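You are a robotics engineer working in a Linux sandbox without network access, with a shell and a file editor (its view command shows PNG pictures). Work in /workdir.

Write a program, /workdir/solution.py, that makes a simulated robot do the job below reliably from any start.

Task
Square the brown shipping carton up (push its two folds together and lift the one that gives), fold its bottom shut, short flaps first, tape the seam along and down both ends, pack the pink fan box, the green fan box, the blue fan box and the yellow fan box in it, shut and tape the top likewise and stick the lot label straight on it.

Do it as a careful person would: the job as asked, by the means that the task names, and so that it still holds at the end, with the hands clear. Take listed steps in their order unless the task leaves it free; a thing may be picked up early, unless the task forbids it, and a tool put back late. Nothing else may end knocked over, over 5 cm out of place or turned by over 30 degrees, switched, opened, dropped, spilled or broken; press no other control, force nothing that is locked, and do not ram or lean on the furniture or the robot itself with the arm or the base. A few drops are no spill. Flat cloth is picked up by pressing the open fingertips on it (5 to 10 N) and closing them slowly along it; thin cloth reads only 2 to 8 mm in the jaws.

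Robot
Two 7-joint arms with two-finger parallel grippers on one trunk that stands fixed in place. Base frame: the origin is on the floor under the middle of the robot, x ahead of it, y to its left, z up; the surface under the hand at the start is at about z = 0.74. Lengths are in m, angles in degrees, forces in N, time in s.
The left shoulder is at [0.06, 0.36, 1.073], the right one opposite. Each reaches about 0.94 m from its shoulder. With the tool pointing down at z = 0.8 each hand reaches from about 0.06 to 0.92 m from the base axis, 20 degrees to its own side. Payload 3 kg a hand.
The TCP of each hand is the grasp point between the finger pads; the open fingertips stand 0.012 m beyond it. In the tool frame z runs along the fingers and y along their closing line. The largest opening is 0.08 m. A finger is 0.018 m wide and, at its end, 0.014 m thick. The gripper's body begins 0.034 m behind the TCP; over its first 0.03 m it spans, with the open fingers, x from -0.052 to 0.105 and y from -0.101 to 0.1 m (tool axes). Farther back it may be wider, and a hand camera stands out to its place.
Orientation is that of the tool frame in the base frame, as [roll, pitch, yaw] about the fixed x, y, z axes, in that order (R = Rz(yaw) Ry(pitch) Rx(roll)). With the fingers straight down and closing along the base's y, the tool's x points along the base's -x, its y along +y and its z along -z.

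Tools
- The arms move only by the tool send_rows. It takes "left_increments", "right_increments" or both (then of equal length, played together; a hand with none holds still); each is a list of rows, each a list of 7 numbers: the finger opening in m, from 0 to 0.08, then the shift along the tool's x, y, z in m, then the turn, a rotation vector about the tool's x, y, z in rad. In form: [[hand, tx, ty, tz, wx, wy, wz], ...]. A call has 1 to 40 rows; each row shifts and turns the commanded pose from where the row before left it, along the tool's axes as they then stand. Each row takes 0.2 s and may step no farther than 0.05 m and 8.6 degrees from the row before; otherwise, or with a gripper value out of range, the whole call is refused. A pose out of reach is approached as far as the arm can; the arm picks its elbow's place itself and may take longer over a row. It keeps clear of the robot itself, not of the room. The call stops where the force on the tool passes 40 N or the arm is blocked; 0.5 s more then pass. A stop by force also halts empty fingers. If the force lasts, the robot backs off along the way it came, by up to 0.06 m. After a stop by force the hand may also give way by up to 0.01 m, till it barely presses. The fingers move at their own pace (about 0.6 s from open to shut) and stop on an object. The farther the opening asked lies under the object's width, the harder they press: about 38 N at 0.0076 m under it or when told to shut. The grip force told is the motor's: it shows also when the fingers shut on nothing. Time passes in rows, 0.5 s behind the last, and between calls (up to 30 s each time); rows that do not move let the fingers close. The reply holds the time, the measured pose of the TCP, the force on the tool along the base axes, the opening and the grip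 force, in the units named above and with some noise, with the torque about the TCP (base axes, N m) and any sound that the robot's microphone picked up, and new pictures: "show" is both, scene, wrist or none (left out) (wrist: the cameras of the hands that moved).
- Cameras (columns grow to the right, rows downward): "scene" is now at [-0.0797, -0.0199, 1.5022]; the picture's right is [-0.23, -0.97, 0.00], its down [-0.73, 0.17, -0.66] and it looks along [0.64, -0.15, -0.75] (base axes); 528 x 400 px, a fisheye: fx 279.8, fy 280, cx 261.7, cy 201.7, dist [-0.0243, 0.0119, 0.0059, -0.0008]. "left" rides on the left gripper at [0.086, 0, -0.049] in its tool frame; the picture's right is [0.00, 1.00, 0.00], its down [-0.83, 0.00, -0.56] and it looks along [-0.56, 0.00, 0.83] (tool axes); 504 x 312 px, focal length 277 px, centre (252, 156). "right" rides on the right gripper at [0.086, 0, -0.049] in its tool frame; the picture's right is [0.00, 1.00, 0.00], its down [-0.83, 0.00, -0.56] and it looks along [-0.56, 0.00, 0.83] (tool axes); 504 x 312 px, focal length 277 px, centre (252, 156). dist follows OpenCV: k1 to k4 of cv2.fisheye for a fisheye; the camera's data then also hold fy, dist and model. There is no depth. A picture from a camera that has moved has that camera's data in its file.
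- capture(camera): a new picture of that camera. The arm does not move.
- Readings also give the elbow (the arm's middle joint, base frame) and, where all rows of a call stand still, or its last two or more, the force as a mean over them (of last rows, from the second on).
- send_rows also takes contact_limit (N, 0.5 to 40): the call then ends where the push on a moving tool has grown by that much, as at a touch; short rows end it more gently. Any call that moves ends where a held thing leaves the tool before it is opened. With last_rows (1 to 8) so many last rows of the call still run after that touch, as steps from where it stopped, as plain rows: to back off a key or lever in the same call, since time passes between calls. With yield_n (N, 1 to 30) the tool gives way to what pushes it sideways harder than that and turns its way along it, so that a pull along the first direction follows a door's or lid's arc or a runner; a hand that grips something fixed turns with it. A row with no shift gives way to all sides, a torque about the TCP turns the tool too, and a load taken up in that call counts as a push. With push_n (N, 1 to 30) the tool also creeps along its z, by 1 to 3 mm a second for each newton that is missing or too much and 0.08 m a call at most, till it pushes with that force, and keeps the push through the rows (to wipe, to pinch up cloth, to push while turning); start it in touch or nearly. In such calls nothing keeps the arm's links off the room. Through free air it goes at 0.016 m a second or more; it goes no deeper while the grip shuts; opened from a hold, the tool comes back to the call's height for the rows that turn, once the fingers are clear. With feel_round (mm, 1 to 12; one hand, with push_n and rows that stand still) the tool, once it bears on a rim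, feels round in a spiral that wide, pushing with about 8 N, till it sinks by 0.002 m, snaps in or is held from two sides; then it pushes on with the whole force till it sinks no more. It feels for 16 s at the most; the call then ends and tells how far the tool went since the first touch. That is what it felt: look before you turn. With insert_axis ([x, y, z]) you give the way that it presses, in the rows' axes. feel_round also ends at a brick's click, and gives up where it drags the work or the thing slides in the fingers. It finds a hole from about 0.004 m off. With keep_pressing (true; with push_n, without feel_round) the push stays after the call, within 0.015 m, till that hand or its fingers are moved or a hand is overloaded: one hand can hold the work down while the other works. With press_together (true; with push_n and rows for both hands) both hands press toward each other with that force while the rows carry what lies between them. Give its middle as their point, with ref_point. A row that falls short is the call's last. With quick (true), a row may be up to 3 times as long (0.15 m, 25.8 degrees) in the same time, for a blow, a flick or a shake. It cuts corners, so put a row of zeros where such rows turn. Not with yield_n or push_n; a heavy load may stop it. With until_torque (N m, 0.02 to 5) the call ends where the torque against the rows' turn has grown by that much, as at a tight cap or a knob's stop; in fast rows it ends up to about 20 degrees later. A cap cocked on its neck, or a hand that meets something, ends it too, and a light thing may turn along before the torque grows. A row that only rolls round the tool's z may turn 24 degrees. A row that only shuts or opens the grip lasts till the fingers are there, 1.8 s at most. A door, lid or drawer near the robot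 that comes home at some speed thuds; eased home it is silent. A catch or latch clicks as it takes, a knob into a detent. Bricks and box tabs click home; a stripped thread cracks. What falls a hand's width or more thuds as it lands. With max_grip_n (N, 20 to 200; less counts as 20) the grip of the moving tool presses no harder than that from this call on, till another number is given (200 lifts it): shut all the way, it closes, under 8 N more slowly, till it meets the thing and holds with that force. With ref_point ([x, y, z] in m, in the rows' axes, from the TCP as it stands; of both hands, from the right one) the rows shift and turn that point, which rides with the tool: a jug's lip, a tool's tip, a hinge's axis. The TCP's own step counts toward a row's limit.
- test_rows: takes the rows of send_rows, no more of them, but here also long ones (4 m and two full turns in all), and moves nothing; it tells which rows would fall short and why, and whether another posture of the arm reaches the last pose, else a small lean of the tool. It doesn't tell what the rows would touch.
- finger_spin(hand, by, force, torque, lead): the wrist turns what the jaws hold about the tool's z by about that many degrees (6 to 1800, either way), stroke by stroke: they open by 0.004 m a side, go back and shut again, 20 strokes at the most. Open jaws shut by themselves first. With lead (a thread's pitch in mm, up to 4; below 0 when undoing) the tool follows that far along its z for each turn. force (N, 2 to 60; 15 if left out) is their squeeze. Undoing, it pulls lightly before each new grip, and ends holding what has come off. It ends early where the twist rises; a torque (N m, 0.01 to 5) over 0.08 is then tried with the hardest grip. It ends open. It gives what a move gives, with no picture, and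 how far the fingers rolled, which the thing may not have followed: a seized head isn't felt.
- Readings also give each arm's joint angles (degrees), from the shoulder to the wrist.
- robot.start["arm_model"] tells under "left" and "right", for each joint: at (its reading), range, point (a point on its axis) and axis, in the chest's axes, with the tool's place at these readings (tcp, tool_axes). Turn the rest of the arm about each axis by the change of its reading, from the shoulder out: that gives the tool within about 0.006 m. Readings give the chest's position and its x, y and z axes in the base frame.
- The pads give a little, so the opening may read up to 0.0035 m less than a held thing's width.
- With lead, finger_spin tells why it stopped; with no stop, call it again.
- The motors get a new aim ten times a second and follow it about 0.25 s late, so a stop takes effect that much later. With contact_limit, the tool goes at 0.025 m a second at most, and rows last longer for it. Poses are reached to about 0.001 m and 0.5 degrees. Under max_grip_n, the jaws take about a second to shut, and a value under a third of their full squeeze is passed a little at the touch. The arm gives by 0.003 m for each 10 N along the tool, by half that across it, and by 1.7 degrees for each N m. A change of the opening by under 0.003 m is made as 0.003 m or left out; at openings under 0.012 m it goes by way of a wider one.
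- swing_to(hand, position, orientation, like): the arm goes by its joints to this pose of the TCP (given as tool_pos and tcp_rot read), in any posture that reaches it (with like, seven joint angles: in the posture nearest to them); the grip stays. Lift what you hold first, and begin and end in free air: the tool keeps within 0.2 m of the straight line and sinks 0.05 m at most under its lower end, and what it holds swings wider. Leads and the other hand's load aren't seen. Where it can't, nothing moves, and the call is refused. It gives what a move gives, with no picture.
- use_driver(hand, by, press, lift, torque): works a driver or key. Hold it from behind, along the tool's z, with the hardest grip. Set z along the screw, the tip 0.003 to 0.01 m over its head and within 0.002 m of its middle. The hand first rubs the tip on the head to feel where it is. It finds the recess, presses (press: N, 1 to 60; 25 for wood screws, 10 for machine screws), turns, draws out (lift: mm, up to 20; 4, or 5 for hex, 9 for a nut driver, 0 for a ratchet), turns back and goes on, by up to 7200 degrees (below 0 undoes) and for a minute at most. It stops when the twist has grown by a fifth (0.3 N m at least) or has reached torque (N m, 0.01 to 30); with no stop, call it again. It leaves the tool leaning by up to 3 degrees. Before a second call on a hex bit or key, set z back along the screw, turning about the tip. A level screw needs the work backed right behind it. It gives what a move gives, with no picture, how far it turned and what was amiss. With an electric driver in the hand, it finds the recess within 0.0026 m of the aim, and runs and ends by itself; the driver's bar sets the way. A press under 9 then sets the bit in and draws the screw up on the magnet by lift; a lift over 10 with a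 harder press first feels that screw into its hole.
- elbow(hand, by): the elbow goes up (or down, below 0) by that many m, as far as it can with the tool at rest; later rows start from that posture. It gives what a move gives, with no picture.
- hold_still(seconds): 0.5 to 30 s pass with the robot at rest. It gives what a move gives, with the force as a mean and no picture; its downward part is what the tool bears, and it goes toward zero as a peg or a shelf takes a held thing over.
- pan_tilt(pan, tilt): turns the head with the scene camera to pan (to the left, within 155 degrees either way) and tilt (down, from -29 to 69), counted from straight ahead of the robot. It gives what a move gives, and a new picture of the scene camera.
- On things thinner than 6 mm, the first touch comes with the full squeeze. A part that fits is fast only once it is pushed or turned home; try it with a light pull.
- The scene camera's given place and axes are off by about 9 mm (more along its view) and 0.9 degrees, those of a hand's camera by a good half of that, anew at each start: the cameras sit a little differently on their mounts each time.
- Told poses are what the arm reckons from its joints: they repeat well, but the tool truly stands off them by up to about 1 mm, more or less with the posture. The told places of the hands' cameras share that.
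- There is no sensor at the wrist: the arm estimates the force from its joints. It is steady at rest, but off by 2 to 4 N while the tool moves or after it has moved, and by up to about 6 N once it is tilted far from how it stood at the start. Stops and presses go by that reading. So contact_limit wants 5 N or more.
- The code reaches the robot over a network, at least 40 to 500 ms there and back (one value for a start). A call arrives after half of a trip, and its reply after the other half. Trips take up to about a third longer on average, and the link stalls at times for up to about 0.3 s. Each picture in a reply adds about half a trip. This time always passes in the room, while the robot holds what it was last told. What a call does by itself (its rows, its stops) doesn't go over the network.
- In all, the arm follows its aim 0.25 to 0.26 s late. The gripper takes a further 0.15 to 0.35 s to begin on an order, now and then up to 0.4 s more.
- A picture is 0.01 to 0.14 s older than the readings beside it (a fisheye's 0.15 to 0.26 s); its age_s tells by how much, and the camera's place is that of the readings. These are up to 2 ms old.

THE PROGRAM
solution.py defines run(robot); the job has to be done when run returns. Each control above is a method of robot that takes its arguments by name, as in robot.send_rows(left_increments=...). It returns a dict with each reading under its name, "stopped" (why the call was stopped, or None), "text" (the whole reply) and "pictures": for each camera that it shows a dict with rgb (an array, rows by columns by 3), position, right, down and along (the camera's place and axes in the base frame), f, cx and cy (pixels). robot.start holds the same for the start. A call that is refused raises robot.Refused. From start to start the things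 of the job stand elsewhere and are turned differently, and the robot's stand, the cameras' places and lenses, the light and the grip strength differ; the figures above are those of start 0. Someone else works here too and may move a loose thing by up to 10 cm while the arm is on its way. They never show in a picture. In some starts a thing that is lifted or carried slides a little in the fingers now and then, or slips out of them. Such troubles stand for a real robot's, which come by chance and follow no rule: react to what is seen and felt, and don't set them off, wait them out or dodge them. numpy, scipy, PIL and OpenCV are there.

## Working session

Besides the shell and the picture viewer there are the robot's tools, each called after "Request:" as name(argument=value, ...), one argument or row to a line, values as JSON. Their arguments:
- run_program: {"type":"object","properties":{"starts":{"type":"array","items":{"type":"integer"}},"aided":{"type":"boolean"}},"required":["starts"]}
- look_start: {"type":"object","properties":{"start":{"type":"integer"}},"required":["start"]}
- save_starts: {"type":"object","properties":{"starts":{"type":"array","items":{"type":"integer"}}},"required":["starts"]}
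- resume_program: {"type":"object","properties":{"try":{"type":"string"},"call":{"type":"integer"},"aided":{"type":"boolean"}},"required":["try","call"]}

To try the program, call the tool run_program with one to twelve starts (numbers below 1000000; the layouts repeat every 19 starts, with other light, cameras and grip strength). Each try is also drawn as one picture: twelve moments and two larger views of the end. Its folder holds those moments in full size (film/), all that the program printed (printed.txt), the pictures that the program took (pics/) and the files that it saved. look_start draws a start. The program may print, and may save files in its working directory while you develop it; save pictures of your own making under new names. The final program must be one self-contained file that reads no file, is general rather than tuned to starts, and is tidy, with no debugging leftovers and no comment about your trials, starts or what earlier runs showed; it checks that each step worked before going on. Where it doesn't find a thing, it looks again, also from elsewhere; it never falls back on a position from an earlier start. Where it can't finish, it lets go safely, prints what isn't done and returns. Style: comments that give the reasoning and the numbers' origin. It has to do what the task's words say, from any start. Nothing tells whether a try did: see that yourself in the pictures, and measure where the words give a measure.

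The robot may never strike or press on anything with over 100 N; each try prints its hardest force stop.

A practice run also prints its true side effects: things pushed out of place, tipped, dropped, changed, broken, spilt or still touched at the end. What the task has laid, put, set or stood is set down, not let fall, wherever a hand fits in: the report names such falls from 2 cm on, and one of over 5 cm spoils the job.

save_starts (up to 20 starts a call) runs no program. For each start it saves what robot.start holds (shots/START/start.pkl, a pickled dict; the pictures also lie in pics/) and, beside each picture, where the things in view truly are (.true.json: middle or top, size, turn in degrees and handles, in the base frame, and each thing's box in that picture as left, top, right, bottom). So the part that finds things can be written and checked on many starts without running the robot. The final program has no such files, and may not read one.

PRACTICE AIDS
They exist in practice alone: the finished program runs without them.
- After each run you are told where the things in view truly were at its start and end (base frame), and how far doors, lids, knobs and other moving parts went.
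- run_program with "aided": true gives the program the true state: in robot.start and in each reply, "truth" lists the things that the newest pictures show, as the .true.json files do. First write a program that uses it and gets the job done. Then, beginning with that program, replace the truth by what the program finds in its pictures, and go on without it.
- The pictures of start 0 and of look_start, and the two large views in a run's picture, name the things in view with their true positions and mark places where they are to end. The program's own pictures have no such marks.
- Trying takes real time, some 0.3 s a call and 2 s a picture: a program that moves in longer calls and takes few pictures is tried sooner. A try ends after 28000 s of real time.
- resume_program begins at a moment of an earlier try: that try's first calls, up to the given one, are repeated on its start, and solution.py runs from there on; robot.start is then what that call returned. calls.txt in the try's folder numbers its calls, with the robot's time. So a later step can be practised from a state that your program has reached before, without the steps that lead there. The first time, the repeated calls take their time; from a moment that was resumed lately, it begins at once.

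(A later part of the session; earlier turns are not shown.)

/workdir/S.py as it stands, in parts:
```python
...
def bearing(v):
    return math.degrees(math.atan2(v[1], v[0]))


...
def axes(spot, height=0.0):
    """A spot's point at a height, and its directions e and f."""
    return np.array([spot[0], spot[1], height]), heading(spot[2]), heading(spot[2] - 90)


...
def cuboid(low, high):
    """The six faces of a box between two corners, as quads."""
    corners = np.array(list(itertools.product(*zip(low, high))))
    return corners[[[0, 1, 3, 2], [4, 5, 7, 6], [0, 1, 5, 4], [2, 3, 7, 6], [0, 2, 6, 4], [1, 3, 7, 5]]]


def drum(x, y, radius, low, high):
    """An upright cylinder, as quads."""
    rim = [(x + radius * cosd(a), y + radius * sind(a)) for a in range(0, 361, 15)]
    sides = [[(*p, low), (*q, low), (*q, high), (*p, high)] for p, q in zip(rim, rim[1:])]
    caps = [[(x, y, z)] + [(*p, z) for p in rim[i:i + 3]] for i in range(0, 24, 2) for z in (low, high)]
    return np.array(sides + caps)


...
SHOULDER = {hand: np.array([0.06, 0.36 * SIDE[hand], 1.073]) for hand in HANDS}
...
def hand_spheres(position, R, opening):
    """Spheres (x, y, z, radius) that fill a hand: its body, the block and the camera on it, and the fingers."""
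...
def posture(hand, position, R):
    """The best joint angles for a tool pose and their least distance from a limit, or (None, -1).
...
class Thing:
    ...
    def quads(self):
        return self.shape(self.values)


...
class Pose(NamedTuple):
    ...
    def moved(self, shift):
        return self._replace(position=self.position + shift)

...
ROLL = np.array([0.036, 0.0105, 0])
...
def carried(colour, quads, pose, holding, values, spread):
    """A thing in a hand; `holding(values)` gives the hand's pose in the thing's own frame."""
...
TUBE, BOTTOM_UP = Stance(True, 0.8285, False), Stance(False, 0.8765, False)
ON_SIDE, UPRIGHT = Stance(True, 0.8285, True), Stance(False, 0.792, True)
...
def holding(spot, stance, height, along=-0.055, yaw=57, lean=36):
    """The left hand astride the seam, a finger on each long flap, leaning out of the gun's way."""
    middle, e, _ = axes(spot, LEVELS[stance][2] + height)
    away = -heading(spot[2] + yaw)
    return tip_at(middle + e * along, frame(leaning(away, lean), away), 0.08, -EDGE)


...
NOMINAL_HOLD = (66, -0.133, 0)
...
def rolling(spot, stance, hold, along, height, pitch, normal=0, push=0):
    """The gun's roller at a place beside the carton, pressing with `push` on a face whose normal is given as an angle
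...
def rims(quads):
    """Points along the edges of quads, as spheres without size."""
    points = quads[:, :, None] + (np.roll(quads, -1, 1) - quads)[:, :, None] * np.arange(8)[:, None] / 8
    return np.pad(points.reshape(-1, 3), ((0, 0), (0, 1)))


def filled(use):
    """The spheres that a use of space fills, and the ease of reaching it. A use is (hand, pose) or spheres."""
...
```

```bash
cd /workdir; cat > k24.py <<'EOF'
from k21 import *
def sgi(a,b):
    D=np.linalg.norm(a[:,None,:3]-b[None,:,:3],axis=-1)-a[:,None,3]-b[None,:,3]; i,j=np.unravel_index(D.argmin(),D.shape); return round(D.min()*1000),int(i),int(j)
print(len(hand_spheres(Z,np.eye(3),0)))
for W in ([0.52,-0.2,70],[0.6,-0.14,90],[0.6,-0.14,80],[0.45,-0.1,80],[0.47,-0.18,80],[0.47,-0.22,80],[0.54,-0.06,80]):
  W=np.array(W)
  for st in (BOTTOM_UP,UPRIGHT):
    H=holding(W,st,-0.014); Ls,_=filled(('left',H)); f=axes(W)[2]
    p=rolling(W,st,NOMINAL_HOLD,.16,-.05,-80); Rs,_=filled(('right',p))
    print(W,st.height,posture('left',*H[:2])[0].round(),posture('right',*p[:2])[0].round(),sgi(Rs,Ls))
W=np.array([0.6,-0.14,90]); f=axes(W)[2]
for k in[(-0.24,.1,-60,0.04),(-.14,.1,-45,.095),(-.14,.07,-45,.095),(-.14,.07,-55,.095),(-.14,.07,-35,.095),(0,.07,-45,.095),(0.08,.07,-45,.095)]:
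    p=rolling(W,BOTTOM_UP,NOMINAL_HOLD,*k[:3]).moved(f*k[3]); print(k,p.position,posture('right',*p[:2]))
EOF
python3 k24.py
```

```text
38
[ 0.52 -0.2  70.  ] 0.8765 [  54.   35.    0.  104.   -6.    5. -174.] [ 33.  12. -12.  91.  25.  90.  36.] (80, 14, 56)
[ 0.52 -0.2  70.  ] 0.792 [  52.   45.   -0.  101.  -19.   -2. -162.] [ 26.  14.  -3. 100.  24.  79.  33.] (48, 31, 55)
[ 0.6  -0.14 90.  ] 0.8765 [  44.   38.    0.   96.  -34.   12. -138.] [ 29.  32.  -2.  61.  21. 105.  27.] (26, 31, 55)
[ 0.6  -0.14 90.  ] 0.792 [  42.   48.    1.   91.  -50.    8. -123.] [27. 30.  2. 75. 19. 92. 24.] (-14, 31, 55)
[ 0.6  -0.14 80.  ] 0.8765 [  44.   37.    1.  101.  -14.    7. -165.] [ 25.  34.   2.  58.  21. 102.  36.] (72, 31, 55)
[ 0.6  -0.14 80.  ] 0.792 [  43.   47.   -0.   97.  -27.    0. -153.] [30. 32. -5. 72. 24. 91. 30.] (36, 31, 55)
[ 0.45 -0.1  80.  ] 0.8765 [  46.   21.    1.  122.  -69.    3. -108.] [ 48.   9. -13.  95.  26.  87.  39.] (-45, 31, 55)
[ 0.45 -0.1  80.  ] 0.792 [  47.   33.   -1.  112. -105.    2.  -72.] [ 38.  11.  -1. 105.  25.  76.  36.] (-40, 31, 50)
[ 0.47 -0.18 80.  ] 0.8765 [  54.   30.   -1.  109.  -46.    7. -126.] [ 30.   4.  -2. 101.  22.  89.  33.] (-8, 31, 55)
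[ 0.47 -0.18 80.  ] 0.792 [  51.   41.    0.  102.  -72.    5. -102.] [ 19.   6.  10. 110.  22.  78.  30.] (-52, 31, 55)
[ 0.47 -0.22 80.  ] 0.8765 [  55.   35.    0.  102.  -42.   11. -129.] [ -7.   1.  32. 105.  21.  89.  30.] (4, 31, 55)
[ 0.47 -0.22 80.  ] 0.792 [  53.   45.    1.   96.  -61.    8. -111.] [  1.   4.  25. 114.  20.  78.  27.] (-39, 31, 55)
[ 0.54 -0.06 80.  ] 0.8765 [  40.   24.   -0.  122.  -35.   -3. -147.] [34. 30. -1. 65. 24. 96. 42.] (20, 31, 55)
[ 0.54 -0.06 80.  ] 0.792 [ 35.  37.   2. 107. -96.  -3. -90.] [31. 29.  5. 78. 21. 84. 39.] (-26, 31, 55)
(-0.24, 0.1, -60, 0.04) [ 0.64   -0.4882  1.2835] (None, -1)
(-0.14, 0.1, -45, 0.095) [ 0.695  -0.4504  1.2468] (None, -1)
(-0.14, 0.07, -45, 0.095) [ 0.695  -0.4504  1.2168] (None, -1)
(-0.14, 0.07, -55, 0.095) [ 0.695  -0.41    1.2431] (None, -1)
(-0.14, 0.07, -35, 0.095) [ 0.695  -0.4856  1.1839] (None, -1)
(0, 0.07, -45, 0.095) [ 0.695  -0.3104  1.2168] (array([-20.1281,  44.927 ,  25.3637,  40.0314,  28.9109, 122.1293,   3.    ]), np.float64(0.031444737667278844))
(0.08, 0.07, -45, 0.095) [ 0.695  -0.2304  1.2168] (array([ -0.4568,  38.6746,  -4.4952,  47.6314,  47.9381, 119.3432,   0.    ]), np.float64(7.631446056818142))
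```

```bash
cd /workdir; cat > k25.py <<'EOF'
from k21 import *
def sg(a,b): return (np.linalg.norm(a[:,None,:3]-b[None,:,:3],axis=-1)-a[:,None,3]-b[None,:,3]).min()
for W in ([0.52,-0.2,70],[0.6,-0.14,90],[0.6,-0.14,80],[0.45,-0.1,80],[0.47,-0.18,80],[0.47,-0.18,70],[0.54,-0.06,80]):
  W=np.array(W)
  for st in (BOTTOM_UP,UPRIGHT):
    Rs=np.concatenate([filled(('right',rolling(W,st,NOMINAL_HOLD,*k)))[0] for k in((.16,-.05,-80),(.124,.012,-80),(.075,.012,-80))])
    row=[]
    for lean in (36,44):
      for yaw in (35,42,50,57,64,71):
        H=holding(W,st,-0.014,yaw=yaw,lean=lean); Ls,e=filled(('left',H)); row.append(f'{sg(Rs,Ls)*1000:4.0f}{"!" if e<1 else " "}')
      row.append('|')
    print(W,st.height,round(bearing(SHOULDER['left']-H.position)-W[2]),*row)
EOF
python3 k25.py
```

```text
[ 0.52 -0.2  70.  ] 0.8765 56   42    53    67    80    54    36  |   58    68    37    24    20    22  |
[ 0.52 -0.2  70.  ] 0.792 56   39    51    58    48     6     7  |   58    69    85    -9     9    15  |
[ 0.6  -0.14 90.  ] 0.8765 44   41    53    50    26    18    10  |   50    23    14     3     4     9  |
[ 0.6  -0.14 90.  ] 0.792 44   34    48    10   -14   -20   -12  |   58   -29   -33   -22    -7     3  |
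[ 0.6  -0.14 80.  ] 0.8765 54   42    53    67    72    51    37  |   58    69    42    30    20    20  |
[ 0.6  -0.14 80.  ] 0.792 54   39    53    61    36     7     7  |   58    69    85   -19   -10    20  |
[ 0.45 -0.1  80.  ] 0.8765 46   -5   -19   -35   -45   -35   -23  |   58    59   -26   -13     1    -4  |
[ 0.45 -0.1  80.  ] 0.792 46   42    46   -53   -40   -31   -30  |   33    69   -46   -35   -15    -6  |
[ 0.47 -0.18 80.  ] 0.8765 44   34    49    11    -8   -14   -12  |   58   -35   -31   -14   -13    -4  |
[ 0.47 -0.18 80.  ] 0.792 44  -27   -29   -54   -52   -37   -25  |   54    58   -30   -17    -7     1  |
[ 0.47 -0.18 70.  ] 0.8765 53   39    53    62    43    13     7  |   58    69    85   -10     9    17  |
[ 0.47 -0.18 70.  ] 0.792 53   42    -0   -30   -32   -26    -9  |   58    69    68    -7     3    10  |
[ 0.54 -0.06 80.  ] 0.8765 55   35    45    31    20    -5    -2  |   58    69    85     0     8    17  |
[ 0.54 -0.06 80.  ] 0.792 55   42    53    67   -26   -28    -6  |   51    50    81   -25    -1     5  |
```

```bash
cd /workdir; cat > k25.py <<'EOF'
from k21 import *
HEAD=np.concatenate([cuboid((-0.152,-0.026,-0.015),(-0.028,-0.006,0.015)),cuboid((-0.03,-0.03,-0.029),(0.155,0.0,0.029)),cuboid((0.11,-0.0625,-0.029),(0.155,0,0.029)),drum(*ROLL[:2],0.054,-0.024,0.024)])
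def sg(a,b): return (np.linalg.norm(a[:,None,:3]-b[None,:,:3],axis=-1)-a[:,None,3]-b[None,:,3]).min()
def gunsp(p): return rims(carried('gun',HEAD,p,gun_holding,NOMINAL_HOLD,(1,1,1)).quads())
if __name__=='__main__':
 for W in ([0.52,-0.2,70],[0.6,-0.14,90],[0.6,-0.14,80],[0.45,-0.1,80],[0.47,-0.18,80],[0.47,-0.18,70],[0.54,-0.06,80]):
  W=np.array(W)
  for st in (BOTTOM_UP,UPRIGHT):
    P=[rolling(W,st,NOMINAL_HOLD,*k) for k in((.16,-.05,-80),(.124,.012,-80),(.075,.012,-80))]
    Rs=np.concatenate([filled(('right',p))[0] for p in P]); G=np.concatenate([gunsp(p) for p in P])
    row=[]
    for lean,al in ((42,-0.055),(42,-0.075),(48,-0.075)):
      for yaw in (30,35,42,50):
        H=holding(W,st,-0.014,al,yaw=yaw,lean=lean); Ls,e=filled(('left',H)); row.append(f'{sg(Rs,Ls)*1000:3.0f}/{sg(G,Ls)*1000:3.0f}{"!" if e<1 else " "}')
      row.append('|')
    print(W,round(bearing(SHOULDER['left']-H.position)-W[2]),*row)
EOF
python3 k25.py
```

```text
[ 0.52 -0.2  70.  ] 55  41/-11   52/-22   64/ -4   67/ -5  |  51/ -3   60/-21   73/  4   81/ 10  |  57/  0   73/  7   88/  5    2/-39  |
[ 0.52 -0.2  70.  ] 55  41/-11   52/ -3   64/ -4  -15/-45  |  51/ -3   60/ 10   73/ 12  -16/-41  |  57/  0   73/  7   88/  5  104/  4  |
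[ 0.6  -0.14 90.  ] 43  41/-40   52/-22   64/ -4   25/-32  |  45/-36   55/-21   73/  4   25/-30  |  57/  0    1/-38   -5/-34   -7/-38  |
[ 0.6  -0.14 90.  ] 43  19/-40  -10/-35  -19/-42  -32/-44  |  33/-40    7/-40   -9/-39  -25/-44  |  57/  0   73/  7   88/  5  -14/-40  |
[ 0.6  -0.14 80.  ] 53  41/-11   52/-22   64/ -4   80/ -5  |  51/-36   60/-21   73/  4   89/ 10  |  57/  0   73/  7   88/  5   10/-38  |
[ 0.6  -0.14 80.  ] 53  41/-11   52/ -3   19/-39   -8/-45  |  51/ -3   60/ 10   28/-34   -5/-39  |  57/  0   73/  7   88/  5  105/  4  |
[ 0.45 -0.1  80.  ] 45  41/-11   52/ -3   64/ -4  -27/-54  |  51/ -3   60/ 10   73/ 12  -23/-55  |  55/  0   58/  7   88/  5  -27/-47  |
[ 0.45 -0.1  80.  ] 45  28/-11   29/ -3   64/ -4  -59/-64  |  32/ -3   29/ 10   65/ 12  -51/-47  |  33/  0   64/  7   88/  5  -50/-46  |
[ 0.47 -0.18 80.  ] 43  14/-42  -16/-36  -21/-37  -28/-42  |  17/-39   -4/-37  -13/-34  -30/-39  |  57/  0   73/  7   88/  5  -12/-43  |
[ 0.47 -0.18 80.  ] 43  41/-11   52/ -3   64/ -4  -28/-54  |  51/ -3   60/ 10   73/ 12  -23/-54  |  47/  0   51/  7   88/  5  -22/-41  |
[ 0.47 -0.18 70.  ] 52  41/-11   52/ -3   13/-43   -9/-45  |  51/ -3   60/ 10   17/-40   -6/-39  |  57/  0   73/  7   88/  5  105/  4  |
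[ 0.47 -0.18 70.  ] 52  41/-11   52/ -3   64/ -4   79/ -5  |  51/ -3   60/ 10   73/ 12   90/ 10  |  57/  0   68/  7   70/  5  105/  4  |
[ 0.54 -0.06 80.  ] 53  41/-11   52/ -3   64/ -4   80/ -5  |  51/ -3   60/ 10   73/ 12  -37/-43  |  57/  0   73/  7   88/  5   85/  4  |
[ 0.54 -0.06 80.  ] 53  41/-11   52/ -3   57/ -4   64/ -5  |  51/ -3   58/ 10   64/ 12   68/ 10  |  55/  0   50/  7   77/  5   99/  4  |
```

```bash
cd /workdir && ls && wc -l src/*.py && cat mk.sh && cat src/a_base.py
```

```text
L.py
S.py
aik.py
col.py
dbg.py
e1.py
e10.py
e11.py
e12.py
e13.py
e14.py
e15.py
e16.py
e17.py
e18.py
e19.py
e2.py
e20.py
e21.py
e22.py
e23.py
e24.py
e25.py
e26.py
e2_turn.py
e3.py
e4.py
e5.py
e6.py
e7.py
e8.py
e9.py
edge.py
k1.py
k10.py
k11.py
k12.py
k13.py
k14.py
k15.py
k16.py
k17.py
k18.py
k19.py
k2.py
k20.py
k21.py
k22.py
k23.py
k24.py
k25.py
k3.py
k4.py
k5.py
k6.py
k7.py
k8.py
k9.py
kin.py
last.sh
lay.py
lay0.pkl
lib0.py
lib1.py
lib2.py
lib3.py
lib4.py
lib5.py
mk.sh
mont.py
off.py
pics
runs
shots
solution.py
src
start0
tile.py
v
viz.py
  187 src/a_base.py
  218 src/b_vision.py
  132 src/c_rig.py
  172 src/d_things.py
  204 src/e_poses.py
  223 src/f_plan.py
 1136 total
#!/bin/bash
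cd /workdir; cat src/[a-z]_*.py > S.py
"""Make up a flat shipping carton, pack four fan boxes in it, tape it shut and label it.

Words used throughout: a `spot` is (x, y, heading in degrees) of a thing on the table. For the carton,
e is the direction of its seam (towards the robot's left end), f points across it away from the robot.
Lengths are in m, angles in degrees, forces in N.
"""
import contextlib
import itertools
import math
import re
from typing import NamedTuple

import cv2
import numpy as np
from scipy.optimize import least_squares
from scipy.spatial.transform import Rotation

X, Y, Z = np.eye(3)
TABLE = 0.74
HANDS = ("left", "right")
SIDE = {"left": 1, "right": -1}


class Trouble(Exception):
    """A step did not come out as it should."""


# ---------------------------------------------------------------- geometry

def sind(angle):
    return math.sin(math.radians(angle))


def cosd(angle):
    return math.cos(math.radians(angle))


def wrap(angle, period=360):
    return (angle + period / 2) % period - period / 2


def unit(v):
    return v / np.linalg.norm(v)


def heading(angle):
    return np.array([cosd(angle), sind(angle), 0.0])


def bearing(v):
    return math.degrees(math.atan2(v[1], v[0]))


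def rot(axis, angle):
    return cv2.Rodrigues(axis * math.radians(angle))[0]


def frame(z, x):
    """Tool orientation with the fingers along z and the camera on the side of x."""
    x = unit(x - z * (x @ z))
    return np.column_stack([x, np.cross(z, x), z])


def leaning(direction, lean):
    """Straight down, but leaning by an angle towards a level direction."""
    return direction * sind(lean) - Z * cosd(lean)


def down(yaw, lean=0):
    """Fingers down, leaning towards a heading; the hand's camera looks ahead along that heading."""
    return frame(leaning(heading(yaw), lean), -heading(yaw))


def axes(spot, height=0.0):
    """A spot's point at a height, and its directions e and f."""
    return np.array([spot[0], spot[1], height]), heading(spot[2]), heading(spot[2] - 90)


def place(points, spot):
    """Points of a thing's own frame (x along its heading) in the base frame."""
    return np.asarray(points) @ rot(Z, spot[2]).T + [spot[0], spot[1], 0]


def shifted(spot, along, left=0.0, turn=0.0):
    """A spot moved along its heading and to its left, and turned."""
    return np.array([*place([along, left, 0], spot)[:2], spot[2] + turn])


def grid(spot, along, across, height):
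    """Points at all pairs of distances along a spot's heading and to its left."""
    u, v = np.meshgrid(along, across, indexing="ij")
    return place(np.stack([u, v, np.full(u.shape, height)], -1), spot)


def cuboid(low, high):
    """The six faces of a box between two corners, as quads."""
    corners = np.array(list(itertools.product(*zip(low, high))))
    return corners[[[0, 1, 3, 2], [4, 5, 7, 6], [0, 1, 5, 4], [2, 3, 7, 6], [0, 2, 6, 4], [1, 3, 7, 5]]]


def drum(x, y, radius, low, high):
    """An upright cylinder, as quads."""
    rim = [(x + radius * cosd(a), y + radius * sind(a)) for a in range(0, 361, 15)]
    sides = [[(*p, low), (*q, low), (*q, high), (*p, high)] for p, q in zip(rim, rim[1:])]
    caps = [[(x, y, z)] + [(*p, z) for p in rim[i:i + 3]] for i in range(0, 24, 2) for z in (low, high)]
    return np.array(sides + caps)


# ---------------------------------------------------------------- the arms' kinematics
# Link lengths as read from robot.start["arm_model"]. The left arm's readings mirror the right arm's.

SHOULDER = {hand: np.array([0.06, 0.36 * SIDE[hand], 1.073]) for hand in HANDS}
UPPER_ARM, ELBOW_OFFSET, FOREARM, WRIST_OFFSET, TOOL_LENGTH = 0.316, 0.0825, 0.384, 0.088, 0.207
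# The elbow's lower limit is raised to 40: the arm is straight at about 27 and has no reserve left there.
LIMITS = np.array([[-164, 164], [-99, 99], [-164, 164], [40, 174], [-164, 164], [-33, 179], [-209, 119]])


def arm_spheres(hand, joints):
    """Spheres (x, y, z, radius) that fill an arm down to its hand."""
    R, frames = np.eye(3), []
    for i, angle in enumerate(joints):
        R = R @ (rot(Y, angle) if i % 2 else rot(Z, -SIDE[hand] * angle))
        frames.append(R)
    shoulder = SHOULDER[hand]
    elbow = shoulder + frames[2] @ [ELBOW_OFFSET, 0, UPPER_ARM]
    wrist = elbow + frames[3] @ [-ELBOW_OFFSET, 0, FOREARM]
    tcp = wrist + frames[5] @ [-WRIST_OFFSET, 0, TOOL_LENGTH]
    spheres = [(shoulder - Z * d, 0.083) for d in (0, 0.08, 0.16, 0.24, 0.32)]
    spheres += [(shoulder + frames[2][:, 2] * d, 0.073) for d in (0.08, 0.16, 0.24)] + [(elbow, 0.088)]
    spheres += [(wrist - frames[3][:, 2] * d, 0.068) for d in (0.36, 0.29, 0.22, 0.15, 0.08, 0)]
    spheres += [(wrist + frames[4] @ [0, 0.07, -d], 0.048) for d in (0, 0.07, 0.14)]
    spheres += [(tcp - R[:, 2] * d, 0.05) for d in (0.26, 0.21, 0.16, 0.11)]
    return np.array([(*centre, radius) for centre, radius in spheres])


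def hand_spheres(position, R, opening):
    """Spheres (x, y, z, radius) that fill a hand: its body, the block and the camera on it, and the fingers."""
    spheres = [(x, y, z, 0.018) for x in (-0.014, 0.014) for y in np.linspace(-0.084, 0.084, 7) for z in (-0.052, -0.082)]
    spheres += [(-0.034, y, -0.062, 0.019) for y in (-0.015, 0.015)] + [(0.048, 0, -0.066, 0.018), (0.084, 0, -0.052, 0.026)]
    spheres += [(0, side * (opening / 2 + radius), z, radius) for side in (1, -1)
                for z, radius in ((0.004, 0.008), (-0.008, 0.009), (-0.023, 0.012))]
    spheres = np.array(spheres)
    return np.column_stack([position + spheres[:, :3] @ R.T, spheres[:, 3]])


def posture(hand, position, R):
    """The best joint angles for a tool pose and their least distance from a limit, or (None, -1).

    The last joint is swept through its range; the other six then follow in closed form.
    """
    def dot(a, b):
        return (a * b).sum(-1, keepdims=True)

    sign = -SIDE[hand]
    l1, l2 = math.hypot(UPPER_ARM, ELBOW_OFFSET), math.hypot(FOREARM, ELBOW_OFFSET)
    bend1, bend2 = math.atan2(ELBOW_OFFSET, UPPER_ARM), math.atan2(ELBOW_OFFSET, FOREARM)
    j7 = np.radians(np.tile(np.arange(-207, 119, 3.0), 2))[:, None]
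    branch = np.repeat([1, -1], len(j7) // 2)[:, None]
    x6 = np.cos(j7) * R[:, 0] - sign * np.sin(j7) * R[:, 1]
    y6 = np.cross(R[:, 2], x6)
    reach = position - TOOL_LENGTH * R[:, 2] + WRIST_OFFSET * x6 - SHOULDER[hand]
    length = np.sqrt(dot(reach, reach))
    reach = reach / length
    with np.errstate(invalid="ignore", divide="ignore"):
        j4 = np.pi - np.arccos((l1 ** 2 + l2 ** 2 - length ** 2) / (2 * l1 * l2)) + bend1 + bend2
        slope = np.arccos((l2 ** 2 + length ** 2 - l1 ** 2) / (2 * l2 * length)) + bend2
        across = y6 - reach * dot(y6, reach)
        size = np.sqrt(dot(across, across))
        share = dot(reach, y6) / np.tan(slope) / size
        to_elbow = (share * across + branch * np.sqrt(1 - share ** 2) * np.cross(reach, across)) / size
    z4, y4 = np.cos(slope) * reach - np.sin(slope) * to_elbow, np.cross(to_elbow, reach)
    x4 = np.cross(y4, z4)
    z3 = np.cos(j4) * z4 - np.sin(j4) * x4
    j1, j2 = np.arctan2(z3[:, 1:2], z3[:, :1]), np.arccos(np.clip(z3[:, 2:], -1, 1))
    j3 = np.arctan2(y4[:, 2:], -np.cross(y4, z3)[:, 2:])
    j5, j6 = np.arctan2(-dot(y6, x4), dot(y6, y4)), np.arctan2(-dot(z4, x6), dot(z4, R[:, 2]))
    back = np.pi * (abs(j1) > np.pi / 2)
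    q = np.degrees(np.hstack([sign * wrap(j1 + back, 2 * np.pi), np.cos(back) * j2, sign * wrap(j3 + back, 2 * np.pi),
                              j4, sign * j5, j6, j7]))
    margin = np.minimum(q - LIMITS[:, 0], LIMITS[:, 1] - q).min(1)
    swivel = np.degrees(np.arcsin(np.minimum(abs(y4[:, 2]), 1)))
    good = np.flatnonzero((margin > 0) & (to_elbow[:, 2] > 0) & (swivel < 55))
    if not len(good):
        return None, -1
    # An upright elbow keeps the arms apart and off the work; nearness to a limit weighs three times as much.
    best = good[np.argmin(swivel[good] + 3 * np.maximum(0, 30 - margin[good]))]
    return q[best], margin[best]
```

```bash
cd /workdir && cat src/b_vision.py src/c_rig.py
```

```text
# ---------------------------------------------------------------- pictures
# Hue, its tolerance and the least saturation of each colour, after the grey table has been made neutral.

COLOURS = {"card": (28, 10, 0.25), "gun": (15, 23, 0.62), "pink": (-18, 12, 0.2), "green": (139, 25, 0.18),
           "blue": (-152, 20, 0.22), "yellow": (49, 9, 0.33)}


def brightness_and_chroma(rgb):
    r, g, b = np.moveaxis(rgb, -1, 0)
    return (r + g + b) / 3, (r - (g + b) / 2) + 0.866j * (g - b)


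class Camera:
    """What is learned about a camera: its colour cast and how it really sits on its mount."""

    def __init__(self, name):
        self.cast = None
        self.error = np.zeros(6)  # shift (m) and rotation vector (rad), in the camera's own axes
        self.spread = np.repeat([0.009, 0.016] if name == "scene" else [0.005, 0.009], 3)


class Picture:
    def __init__(self, camera, data, spheres=()):
        self.camera, self.data = camera, data
        self.told_axes = Rotation.from_matrix(np.column_stack([data["right"], data["down"], data["along"]]))
        rgb = cv2.GaussianBlur(data["rgb"].astype(np.float32), (0, 0), 0.7)
        bright, chroma = brightness_and_chroma(rgb)
        grey = (abs(chroma) < 0.2 * bright) & (bright > 40) & (bright < 230)
        if camera.cast is None:
            camera.cast = np.median(rgb[grey] / bright[grey][:, None], 0)
        self.bright, self.chroma = brightness_and_chroma(rgb / camera.cast)
        self.clear = np.ones(bright.shape, np.uint8)
        self.hide(spheres)
        # Light and dark are judged against the table within the arms' reach.
        ahead = grid((0, 0, 0), np.arange(0.5, 0.76, 0.01), np.arange(-0.6, 0.26, 0.01), TABLE)
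        levels = self.sample(bright, ahead)[self.sample(grey * self.clear, ahead) > 0.99]
        self.grey_level = float(np.median(levels if len(levels) > 100 else bright))

    def pose(self):
        error = self.camera.error
        return (self.data["position"] + self.told_axes.apply(error[:3]),
                (self.told_axes * Rotation.from_rotvec(error[3:])).as_matrix())

    def project(self, points):
        position, R = self.pose()
        x, y, z = np.moveaxis((points - position) @ R, -1, 0)
        d = self.data
        if d.get("model") == "fisheye":
            radius = np.maximum(np.hypot(x, y), 1e-9)
            angle = np.arctan2(radius, z)
            scale = angle * np.polyval([*d["dist"][::-1], 1], angle ** 2) / radius
        else:
            scale = 1 / np.maximum(z, 0.005)
        return np.stack([d["cx"] + d["f"] * x * scale, d["cy"] + d.get("fy", d["f"]) * y * scale], -1)

    def hide(self, spheres):
        """Marks what the robot's spheres cover, with a seam of a quarter of their radius."""
        position, R = self.pose()
        circle = np.array([heading(a) for a in range(0, 360, 30)])
        for *centre, radius in spheres:
            sight = centre - position
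            if np.linalg.norm(sight) > 2 * radius and unit(sight) @ R[:, 2] > 0.3:
                rim = centre + (1.25 * radius + 0.003) * circle @ frame(unit(sight), Z + 0.3 * X).T
                cv2.fillConvexPoly(self.clear, np.int32(self.project(rim)), 0)

    def mask(self, colour):
        if colour in COLOURS:
            hue, tolerance, saturation = COLOURS[colour]
            turned = self.chroma * np.exp(-1j * math.radians(hue))
            return (abs(np.angle(turned, deg=True)) < tolerance) & (turned.real > saturation * self.bright + 2)
        low, high = {"dark": (0, 0.55), "table": (0.6, 1.4), "white": (1.5, 99)}[colour]
        level = self.bright / self.grey_level
        return (level > low) & (level < high) & (abs(self.chroma) < 0.2 * self.bright + 12 * (colour == "dark"))

    def signal(self, colour):
        """How much of a colour a pixel holds. It is linear in the pixel, so a blurred edge lies at half height."""
        if colour == "white":
            return self.bright
        hue, tolerance, _ = COLOURS[colour]
        turned = self.chroma * np.exp(-1j * math.radians(hue))
        off_hue = np.maximum(abs(turned.imag) - sind(tolerance) * turned.real, 0)
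        return np.maximum(turned.real - 4 * off_hue, 0)

    def silhouette(self, quads):
        rims = quads[:, :, None] + (np.roll(quads, -1, 1) - quads)[:, :, None] * np.arange(3)[:, None] / 3
        image = np.zeros(self.clear.shape, np.uint8)
        for rim in np.int32(np.round(self.project(rims.reshape(len(quads), -1, 3)) * 8)):
            cv2.fillPoly(image, [rim], 1, shift=3)
        return image

    def sample(self, image, points):
        return pixels(image, self.project(points))


def pixels(image, uv):
    flat = np.float32(uv).reshape(-1, uv.shape[-2], 2)
    return cv2.remap(np.float32(image), flat, None, cv2.INTER_LINEAR).reshape(uv.shape[:-1])


# ---------------------------------------------------------------- fitting shapes to pictures

class Thing:
    """A shape of known size: `shape(values)` gives its quads. The first three values are mostly its spot."""

    def __init__(self, colour, shape, values=(0, 0, 0), spread=(0.05, 0.05, 20)):
        self.colour, self.shape = colour, shape
        self.values, self.spread = np.array(values, float), np.array(spread, float)
        self.match, self.evidence = 0.0, 0

    @property
    def spot(self):
        return self.values[:3].copy()

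    def quads(self):
        return self.shape(self.values)


def outline(thing, picture, reach):
    """Looks for the thing's edge across its modelled outline, up to `reach` (m) to either side.

    Gives the number of outline points in view, and for those where an edge was found: their place in the model
    (corner, next corner, share of the way), the outward direction and the edge's pixel.
    """
    corners = thing.quads()
    first = np.arange(corners.size // 3)
    second = np.roll(first.reshape(-1, 4), -1, 1).ravel()
    silhouette, corners = picture.silhouette(corners), corners.reshape(-1, 3)
    _, once = np.unique(np.round(corners[first] + corners[second], 5), axis=0, return_index=True)
    counts = np.ceil(np.linalg.norm(corners[first] - corners[second], axis=1)[once] / 0.008).astype(int)
    first, second = np.repeat(first[once], counts), np.repeat(second[once], counts)
    share = np.concatenate([(np.arange(n) + 0.5) / n for n in counts if n])[:, None]
    points = corners[first] * (1 - share) + corners[second] * share
    uv = picture.project(points)
    along = picture.project(points + 0.01 * (corners[second] - corners[first])) - uv
    normal = along[:, ::-1] * [1, -1] / (np.linalg.norm(along, axis=1, keepdims=True) + 1e-9)
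    sides = pixels(silhouette, uv[:, None] + normal[:, None] * [[-1.8], [1.8]])
    normal *= np.sign(sides[:, :1] - sides[:, 1:])
    in_view = pixels(picture.clear, uv[:, None] + normal[:, None] * [[-4], [4]]).min(1) > 0.99
    keep = np.flatnonzero((abs(sides[:, 0] - sides[:, 1]) > 0.9) & in_view)
    if not len(keep):
        return 0, None
    span = max(2.0, reach * picture.data["f"] / np.linalg.norm(points[keep].mean(0) - picture.data["position"]))
    steps = np.arange(-math.ceil(span) - 3, math.ceil(span) + 3.1, 0.5)
    line = uv[keep, None] + normal[keep, None] * steps[:, None]
    profile = pixels(picture.signal(thing.colour), line)
    inside, outside = profile[:, :-12], profile[:, 12:]
    is_edge = ((pixels(picture.mask(thing.colour), line)[:, 2:-10] > 0.5) & (pixels(picture.clear, line)[:, 12:] > 0.99)
               & (outside < (0.75 if thing.colour == "white" else 0.4) * inside))
    strength = (profile[:, 4:-8] - profile[:, 8:-4]) * is_edge * (1 - 0.5 * (steps[6:-6] / steps[-1]) ** 2)
    best = strength.argmax(1)
    found = (strength.max(1) > 3) & (best > 0) & (best < strength.shape[1] - 1)
    # The edge is the centroid of the fall within 2.5 pixels of its steepest place.
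    window = best[:, None] + np.arange(1, 12)
    fall = np.maximum(-np.diff(np.take_along_axis(profile, window, 1)), 0) ** 2 + 1e-9
    offset = ((steps[window[:, :-1]] + 0.25) * fall).sum(1) / fall.sum(1)
    seen, keep = len(keep), keep[found]
    edge = uv[keep] + normal[keep] * offset[found, None]
    return seen, (first[keep], second[keep], share[keep], normal[keep], edge)


def fit(things, pictures, reaches=(0.02, 0.008, 0.004), cameras=()):
    """Moves the things, and the given cameras on their mounts, till the outlines lie on the pictures' edges.

    Afterwards a thing's `match` is the share of its outline in view that lies on an edge.
    """
    parts = [thing.values for thing in things] + [camera.error for camera in cameras]
    spread = np.concatenate([owner.spread for owner in (*things, *cameras)])
    expected = np.concatenate([thing.values for thing in things] + [np.zeros(6) for _ in cameras])

    def misses(thing, views):
        corners, result = thing.quads().reshape(-1, 3), [np.zeros(0)]
        for picture, (_, edges) in zip(pictures, views):
            if edges:
                first, second, share, normal, edge = edges
                uv = picture.project(corners[first] * (1 - share) + corners[second] * share)
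                result.append(((uv - edge) * normal).sum(1))
        return np.concatenate(result)

    def residuals(scaled, scale):
        values = expected + scaled * spread
        for part, new in zip(parts, np.split(values, np.cumsum([len(part) for part in parts])[:-1])):
            part[:] = new
        miss = np.concatenate([misses(thing, views) for thing, views in zip(things, outlines)])
        return np.concatenate([np.sign(miss) * np.sqrt(np.log1p((miss / scale) ** 2)) * scale, scaled])

    for reach in reaches:
        outlines = [[outline(thing, picture, reach) for picture in pictures] for thing in things]
        scale = max(0.7, 150 * reach)  # pixels beyond which an edge is taken for a stray one
        start = (np.concatenate(parts) - expected) / spread
        residuals(least_squares(residuals, start, args=(scale,), max_nfev=12, ftol=1e-4).x, scale)
    for thing, views in zip(things, outlines):
        thing.evidence = int((abs(misses(thing, views)) < 1.5).sum())
        thing.match = thing.evidence / max(1, sum(seen for seen, _ in views))


def search(thing, picture, guesses, steps=(0.02, 0.02, 10), mask=None, within=1):
    """From the best of some guesses, climbs to the values whose silhouette covers most of the thing's colour."""
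    mask = picture.mask(thing.colour) if mask is None else mask
    gain = np.where(mask, 1, -0.6).astype(np.float32) * (picture.clear * within)

    def score(values):
        return cv2.sumElems(cv2.copyTo(gain, picture.silhouette(thing.shape(values))))[0]

    def completed(guess):
        return np.concatenate([guess, thing.values[len(guess):]])

    best = max((completed(guess) for guess in guesses), key=score)
    moves = np.eye(len(best))[:len(steps)] * np.array(steps)[:, None]
    for size in (1, 0.5, 0.25):
        for _ in range(12):
            better = max([best, *(best + moves * size), *(best - moves * size)], key=score)
            if better is best:
                break
            best = better
    thing.values[:] = best
    return score(best)


# ---------------------------------------------------------------- moving the robot

class Pose(NamedTuple):
    """A hand's place, orientation and opening; an opening of None stays as it is."""
    position: np.ndarray
    R: np.ndarray
    opening: float = None

    def moved(self, shift):
        return self._replace(position=self.position + shift)

    def raised(self, z):
        return self.moved(Z * (z - self.position[2]))

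    def opened(self, opening):
        return self._replace(opening=opening)


def tip_at(point, R, opening, x=0.0, y=0.0):
    """The pose that puts a point (x, y) of the plane of the fingertips at `point`."""
    return Pose(point - R @ [x, y, 0.012], R, opening)


def increment(start, goal):
    """The row that leads from one pose to another."""
    spin = Rotation.from_matrix(start.R.T @ goal.R).as_rotvec()
    opening = start.opening if goal.opening is None else goal.opening
    return [float(value) for value in (opening, *((goal.position - start.position) @ start.R), *spin)]


def between(start, goal, share):
    opening, *row = increment(start, goal)
    shift, spin = np.reshape(row, (2, 3)) * share
    return Pose(start.position + start.R @ shift, start.R @ cv2.Rodrigues(spin)[0], opening)


class Touched(Trouble):
    """A move with a contact limit has met something."""


class Rig:
    """The robot's calls, in terms of poses in the base frame."""

    def __init__(self, robot):
        self.robot, self.readings = robot, dict(robot.start)
        self.aim = {hand: self.pose(hand) for hand in HANDS}
        self.cameras = {name: Camera(name) for name in ("scene", *HANDS)}

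    def call(self, control, **arguments):
        reply = getattr(self.robot, control)(**arguments)
        self.readings.update(reply)
        return reply

    def pose(self, hand):
        R = Rotation.from_euler("xyz", self.readings[hand + "_tcp_rot"], degrees=True).as_matrix()
        return Pose(np.array(self.readings[hand + "_tool_pos"]), R, min(0.08, max(0.0, self.opening(hand))))

    def opening(self, hand):
        return self.readings[hand + "_opening"]

    def joints(self, hand):
        return np.array(self.readings[hand + "_joint angles"])

    def force(self, hand):
        return np.array(self.readings[hand + "_contact_force"])

    def wait(self, seconds):
        self.call("hold_still", seconds=seconds)

    def move(self, left=None, right=None, step=0.04, turn=7.5, loose=False, **options):
        """Straight moves through poses, both hands' in step, by at most `step` m and `turn` degrees a row.

        Any stop is trouble, except with `loose` that something has left the jaws.
        """
        paths = {hand: [path] if isinstance(path, Pose) else list(path)
                 for hand, path in zip(HANDS, (left, right)) if path is not None}
        poses = {hand: [self.aim[hand]] for hand in paths}
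        for i in range(max(map(len, paths.values()))):
            legs = {hand: (poses[hand][-1], path[min(i, len(path) - 1)]) for hand, path in paths.items()}
            sizes = [np.linalg.norm(np.reshape(increment(*leg)[1:], (2, 3)), axis=1) for leg in legs.values()]
            count = max(1, math.ceil((np.max(sizes, 0) / [step, math.radians(turn)]).max() - 1e-6))
            for hand, leg in legs.items():
                poses[hand] += [between(*leg, (k + 1) / count) for k in range(count)]
        while len(poses[hand]) > 1:
            rows = {hand + "_increments": [increment(*pair) for pair in zip(way, way[1:41])] for hand, way in poses.items()}
            reply = self.call("send_rows", **rows, **options)
            stop = reply["stopped"] or next((key for key in reply if "out of reach" in key), None)
            row = re.search(r"row (\d+)", stop or "")
            poses = {hand: way[min(int(row[1]) if row else 40, len(way) - 1):] for hand, way in poses.items()}
            for hand, way in poses.items():
                self.aim[hand] = self.pose(hand).opened(way[0].opening) if stop else way[0]
            if stop and loose and "left the tool" in stop:
                return self.move(**poses, step=step, turn=turn, loose=loose, **options)
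            if stop:
                raise (Touched if "as much as was asked" in stop else Trouble)(f"a move ended early: {stop}")

    def grip(self, hand, opening, force=200):
        """Opens or shuts the fingers, with at most this force, and gives the opening they come to."""
        self.move(**{hand: [self.aim[hand].opened(opening)] * 6}, max_grip_n=force, loose=True)
        return self.opening(hand)

    def swing(self, hand, pose):
        """Goes through free air to a pose, in the arm's best posture for it. The opening stays."""
        def go(position, R, joints):
            angles = Rotation.from_matrix(R).as_euler("xyz", degrees=True)
            reply = self.call("swing_to", hand=hand, position=position.tolist(), orientation=angles.tolist(), like=joints.tolist())
            self.aim[hand] = self.pose(hand).opened(self.aim[hand].opening)
            if reply["stopped"]:
                raise Trouble(f"the {hand} arm was stopped: {reply['stopped']}")

        joints, _ = posture(hand, pose.position, pose.R)
        if joints is None:
            raise Trouble(f"the {hand} arm cannot reach {pose.position.round(2)}")
        try:
            go(pose.position, pose.R, joints)
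        except self.robot.Refused:
            # A wide change of the wrist strays too far from the straight line: stop half way, fingers down.
            ends = np.array([self.pose(hand).position, pose.position])
            middle = np.append(ends.mean(0)[:2], ends[:, 2].max() + 0.03)
            stops = [(down(yaw), posture(hand, middle, down(yaw))[0]) for yaw in range(0, 360, 15)]
            stops = [(R, q) for R, q in stops if q is not None]
            if not stops:
                raise Trouble(f"the {hand} arm finds no way to {pose.position.round(2)}")
            go(middle, *min(stops, key=lambda stop: abs(stop[1] - (joints + self.joints(hand)) / 2).sum()))
            go(pose.position, pose.R, joints)

    def picture(self, name):
        data = self.call("capture", camera=name)["pictures"][name]
        robot = [arm_spheres(hand, self.joints(hand)) for hand in HANDS] + [hand_spheres(*self.pose(hand)) for hand in HANDS]
        return Picture(self.cameras[name], data, np.concatenate(robot))
```

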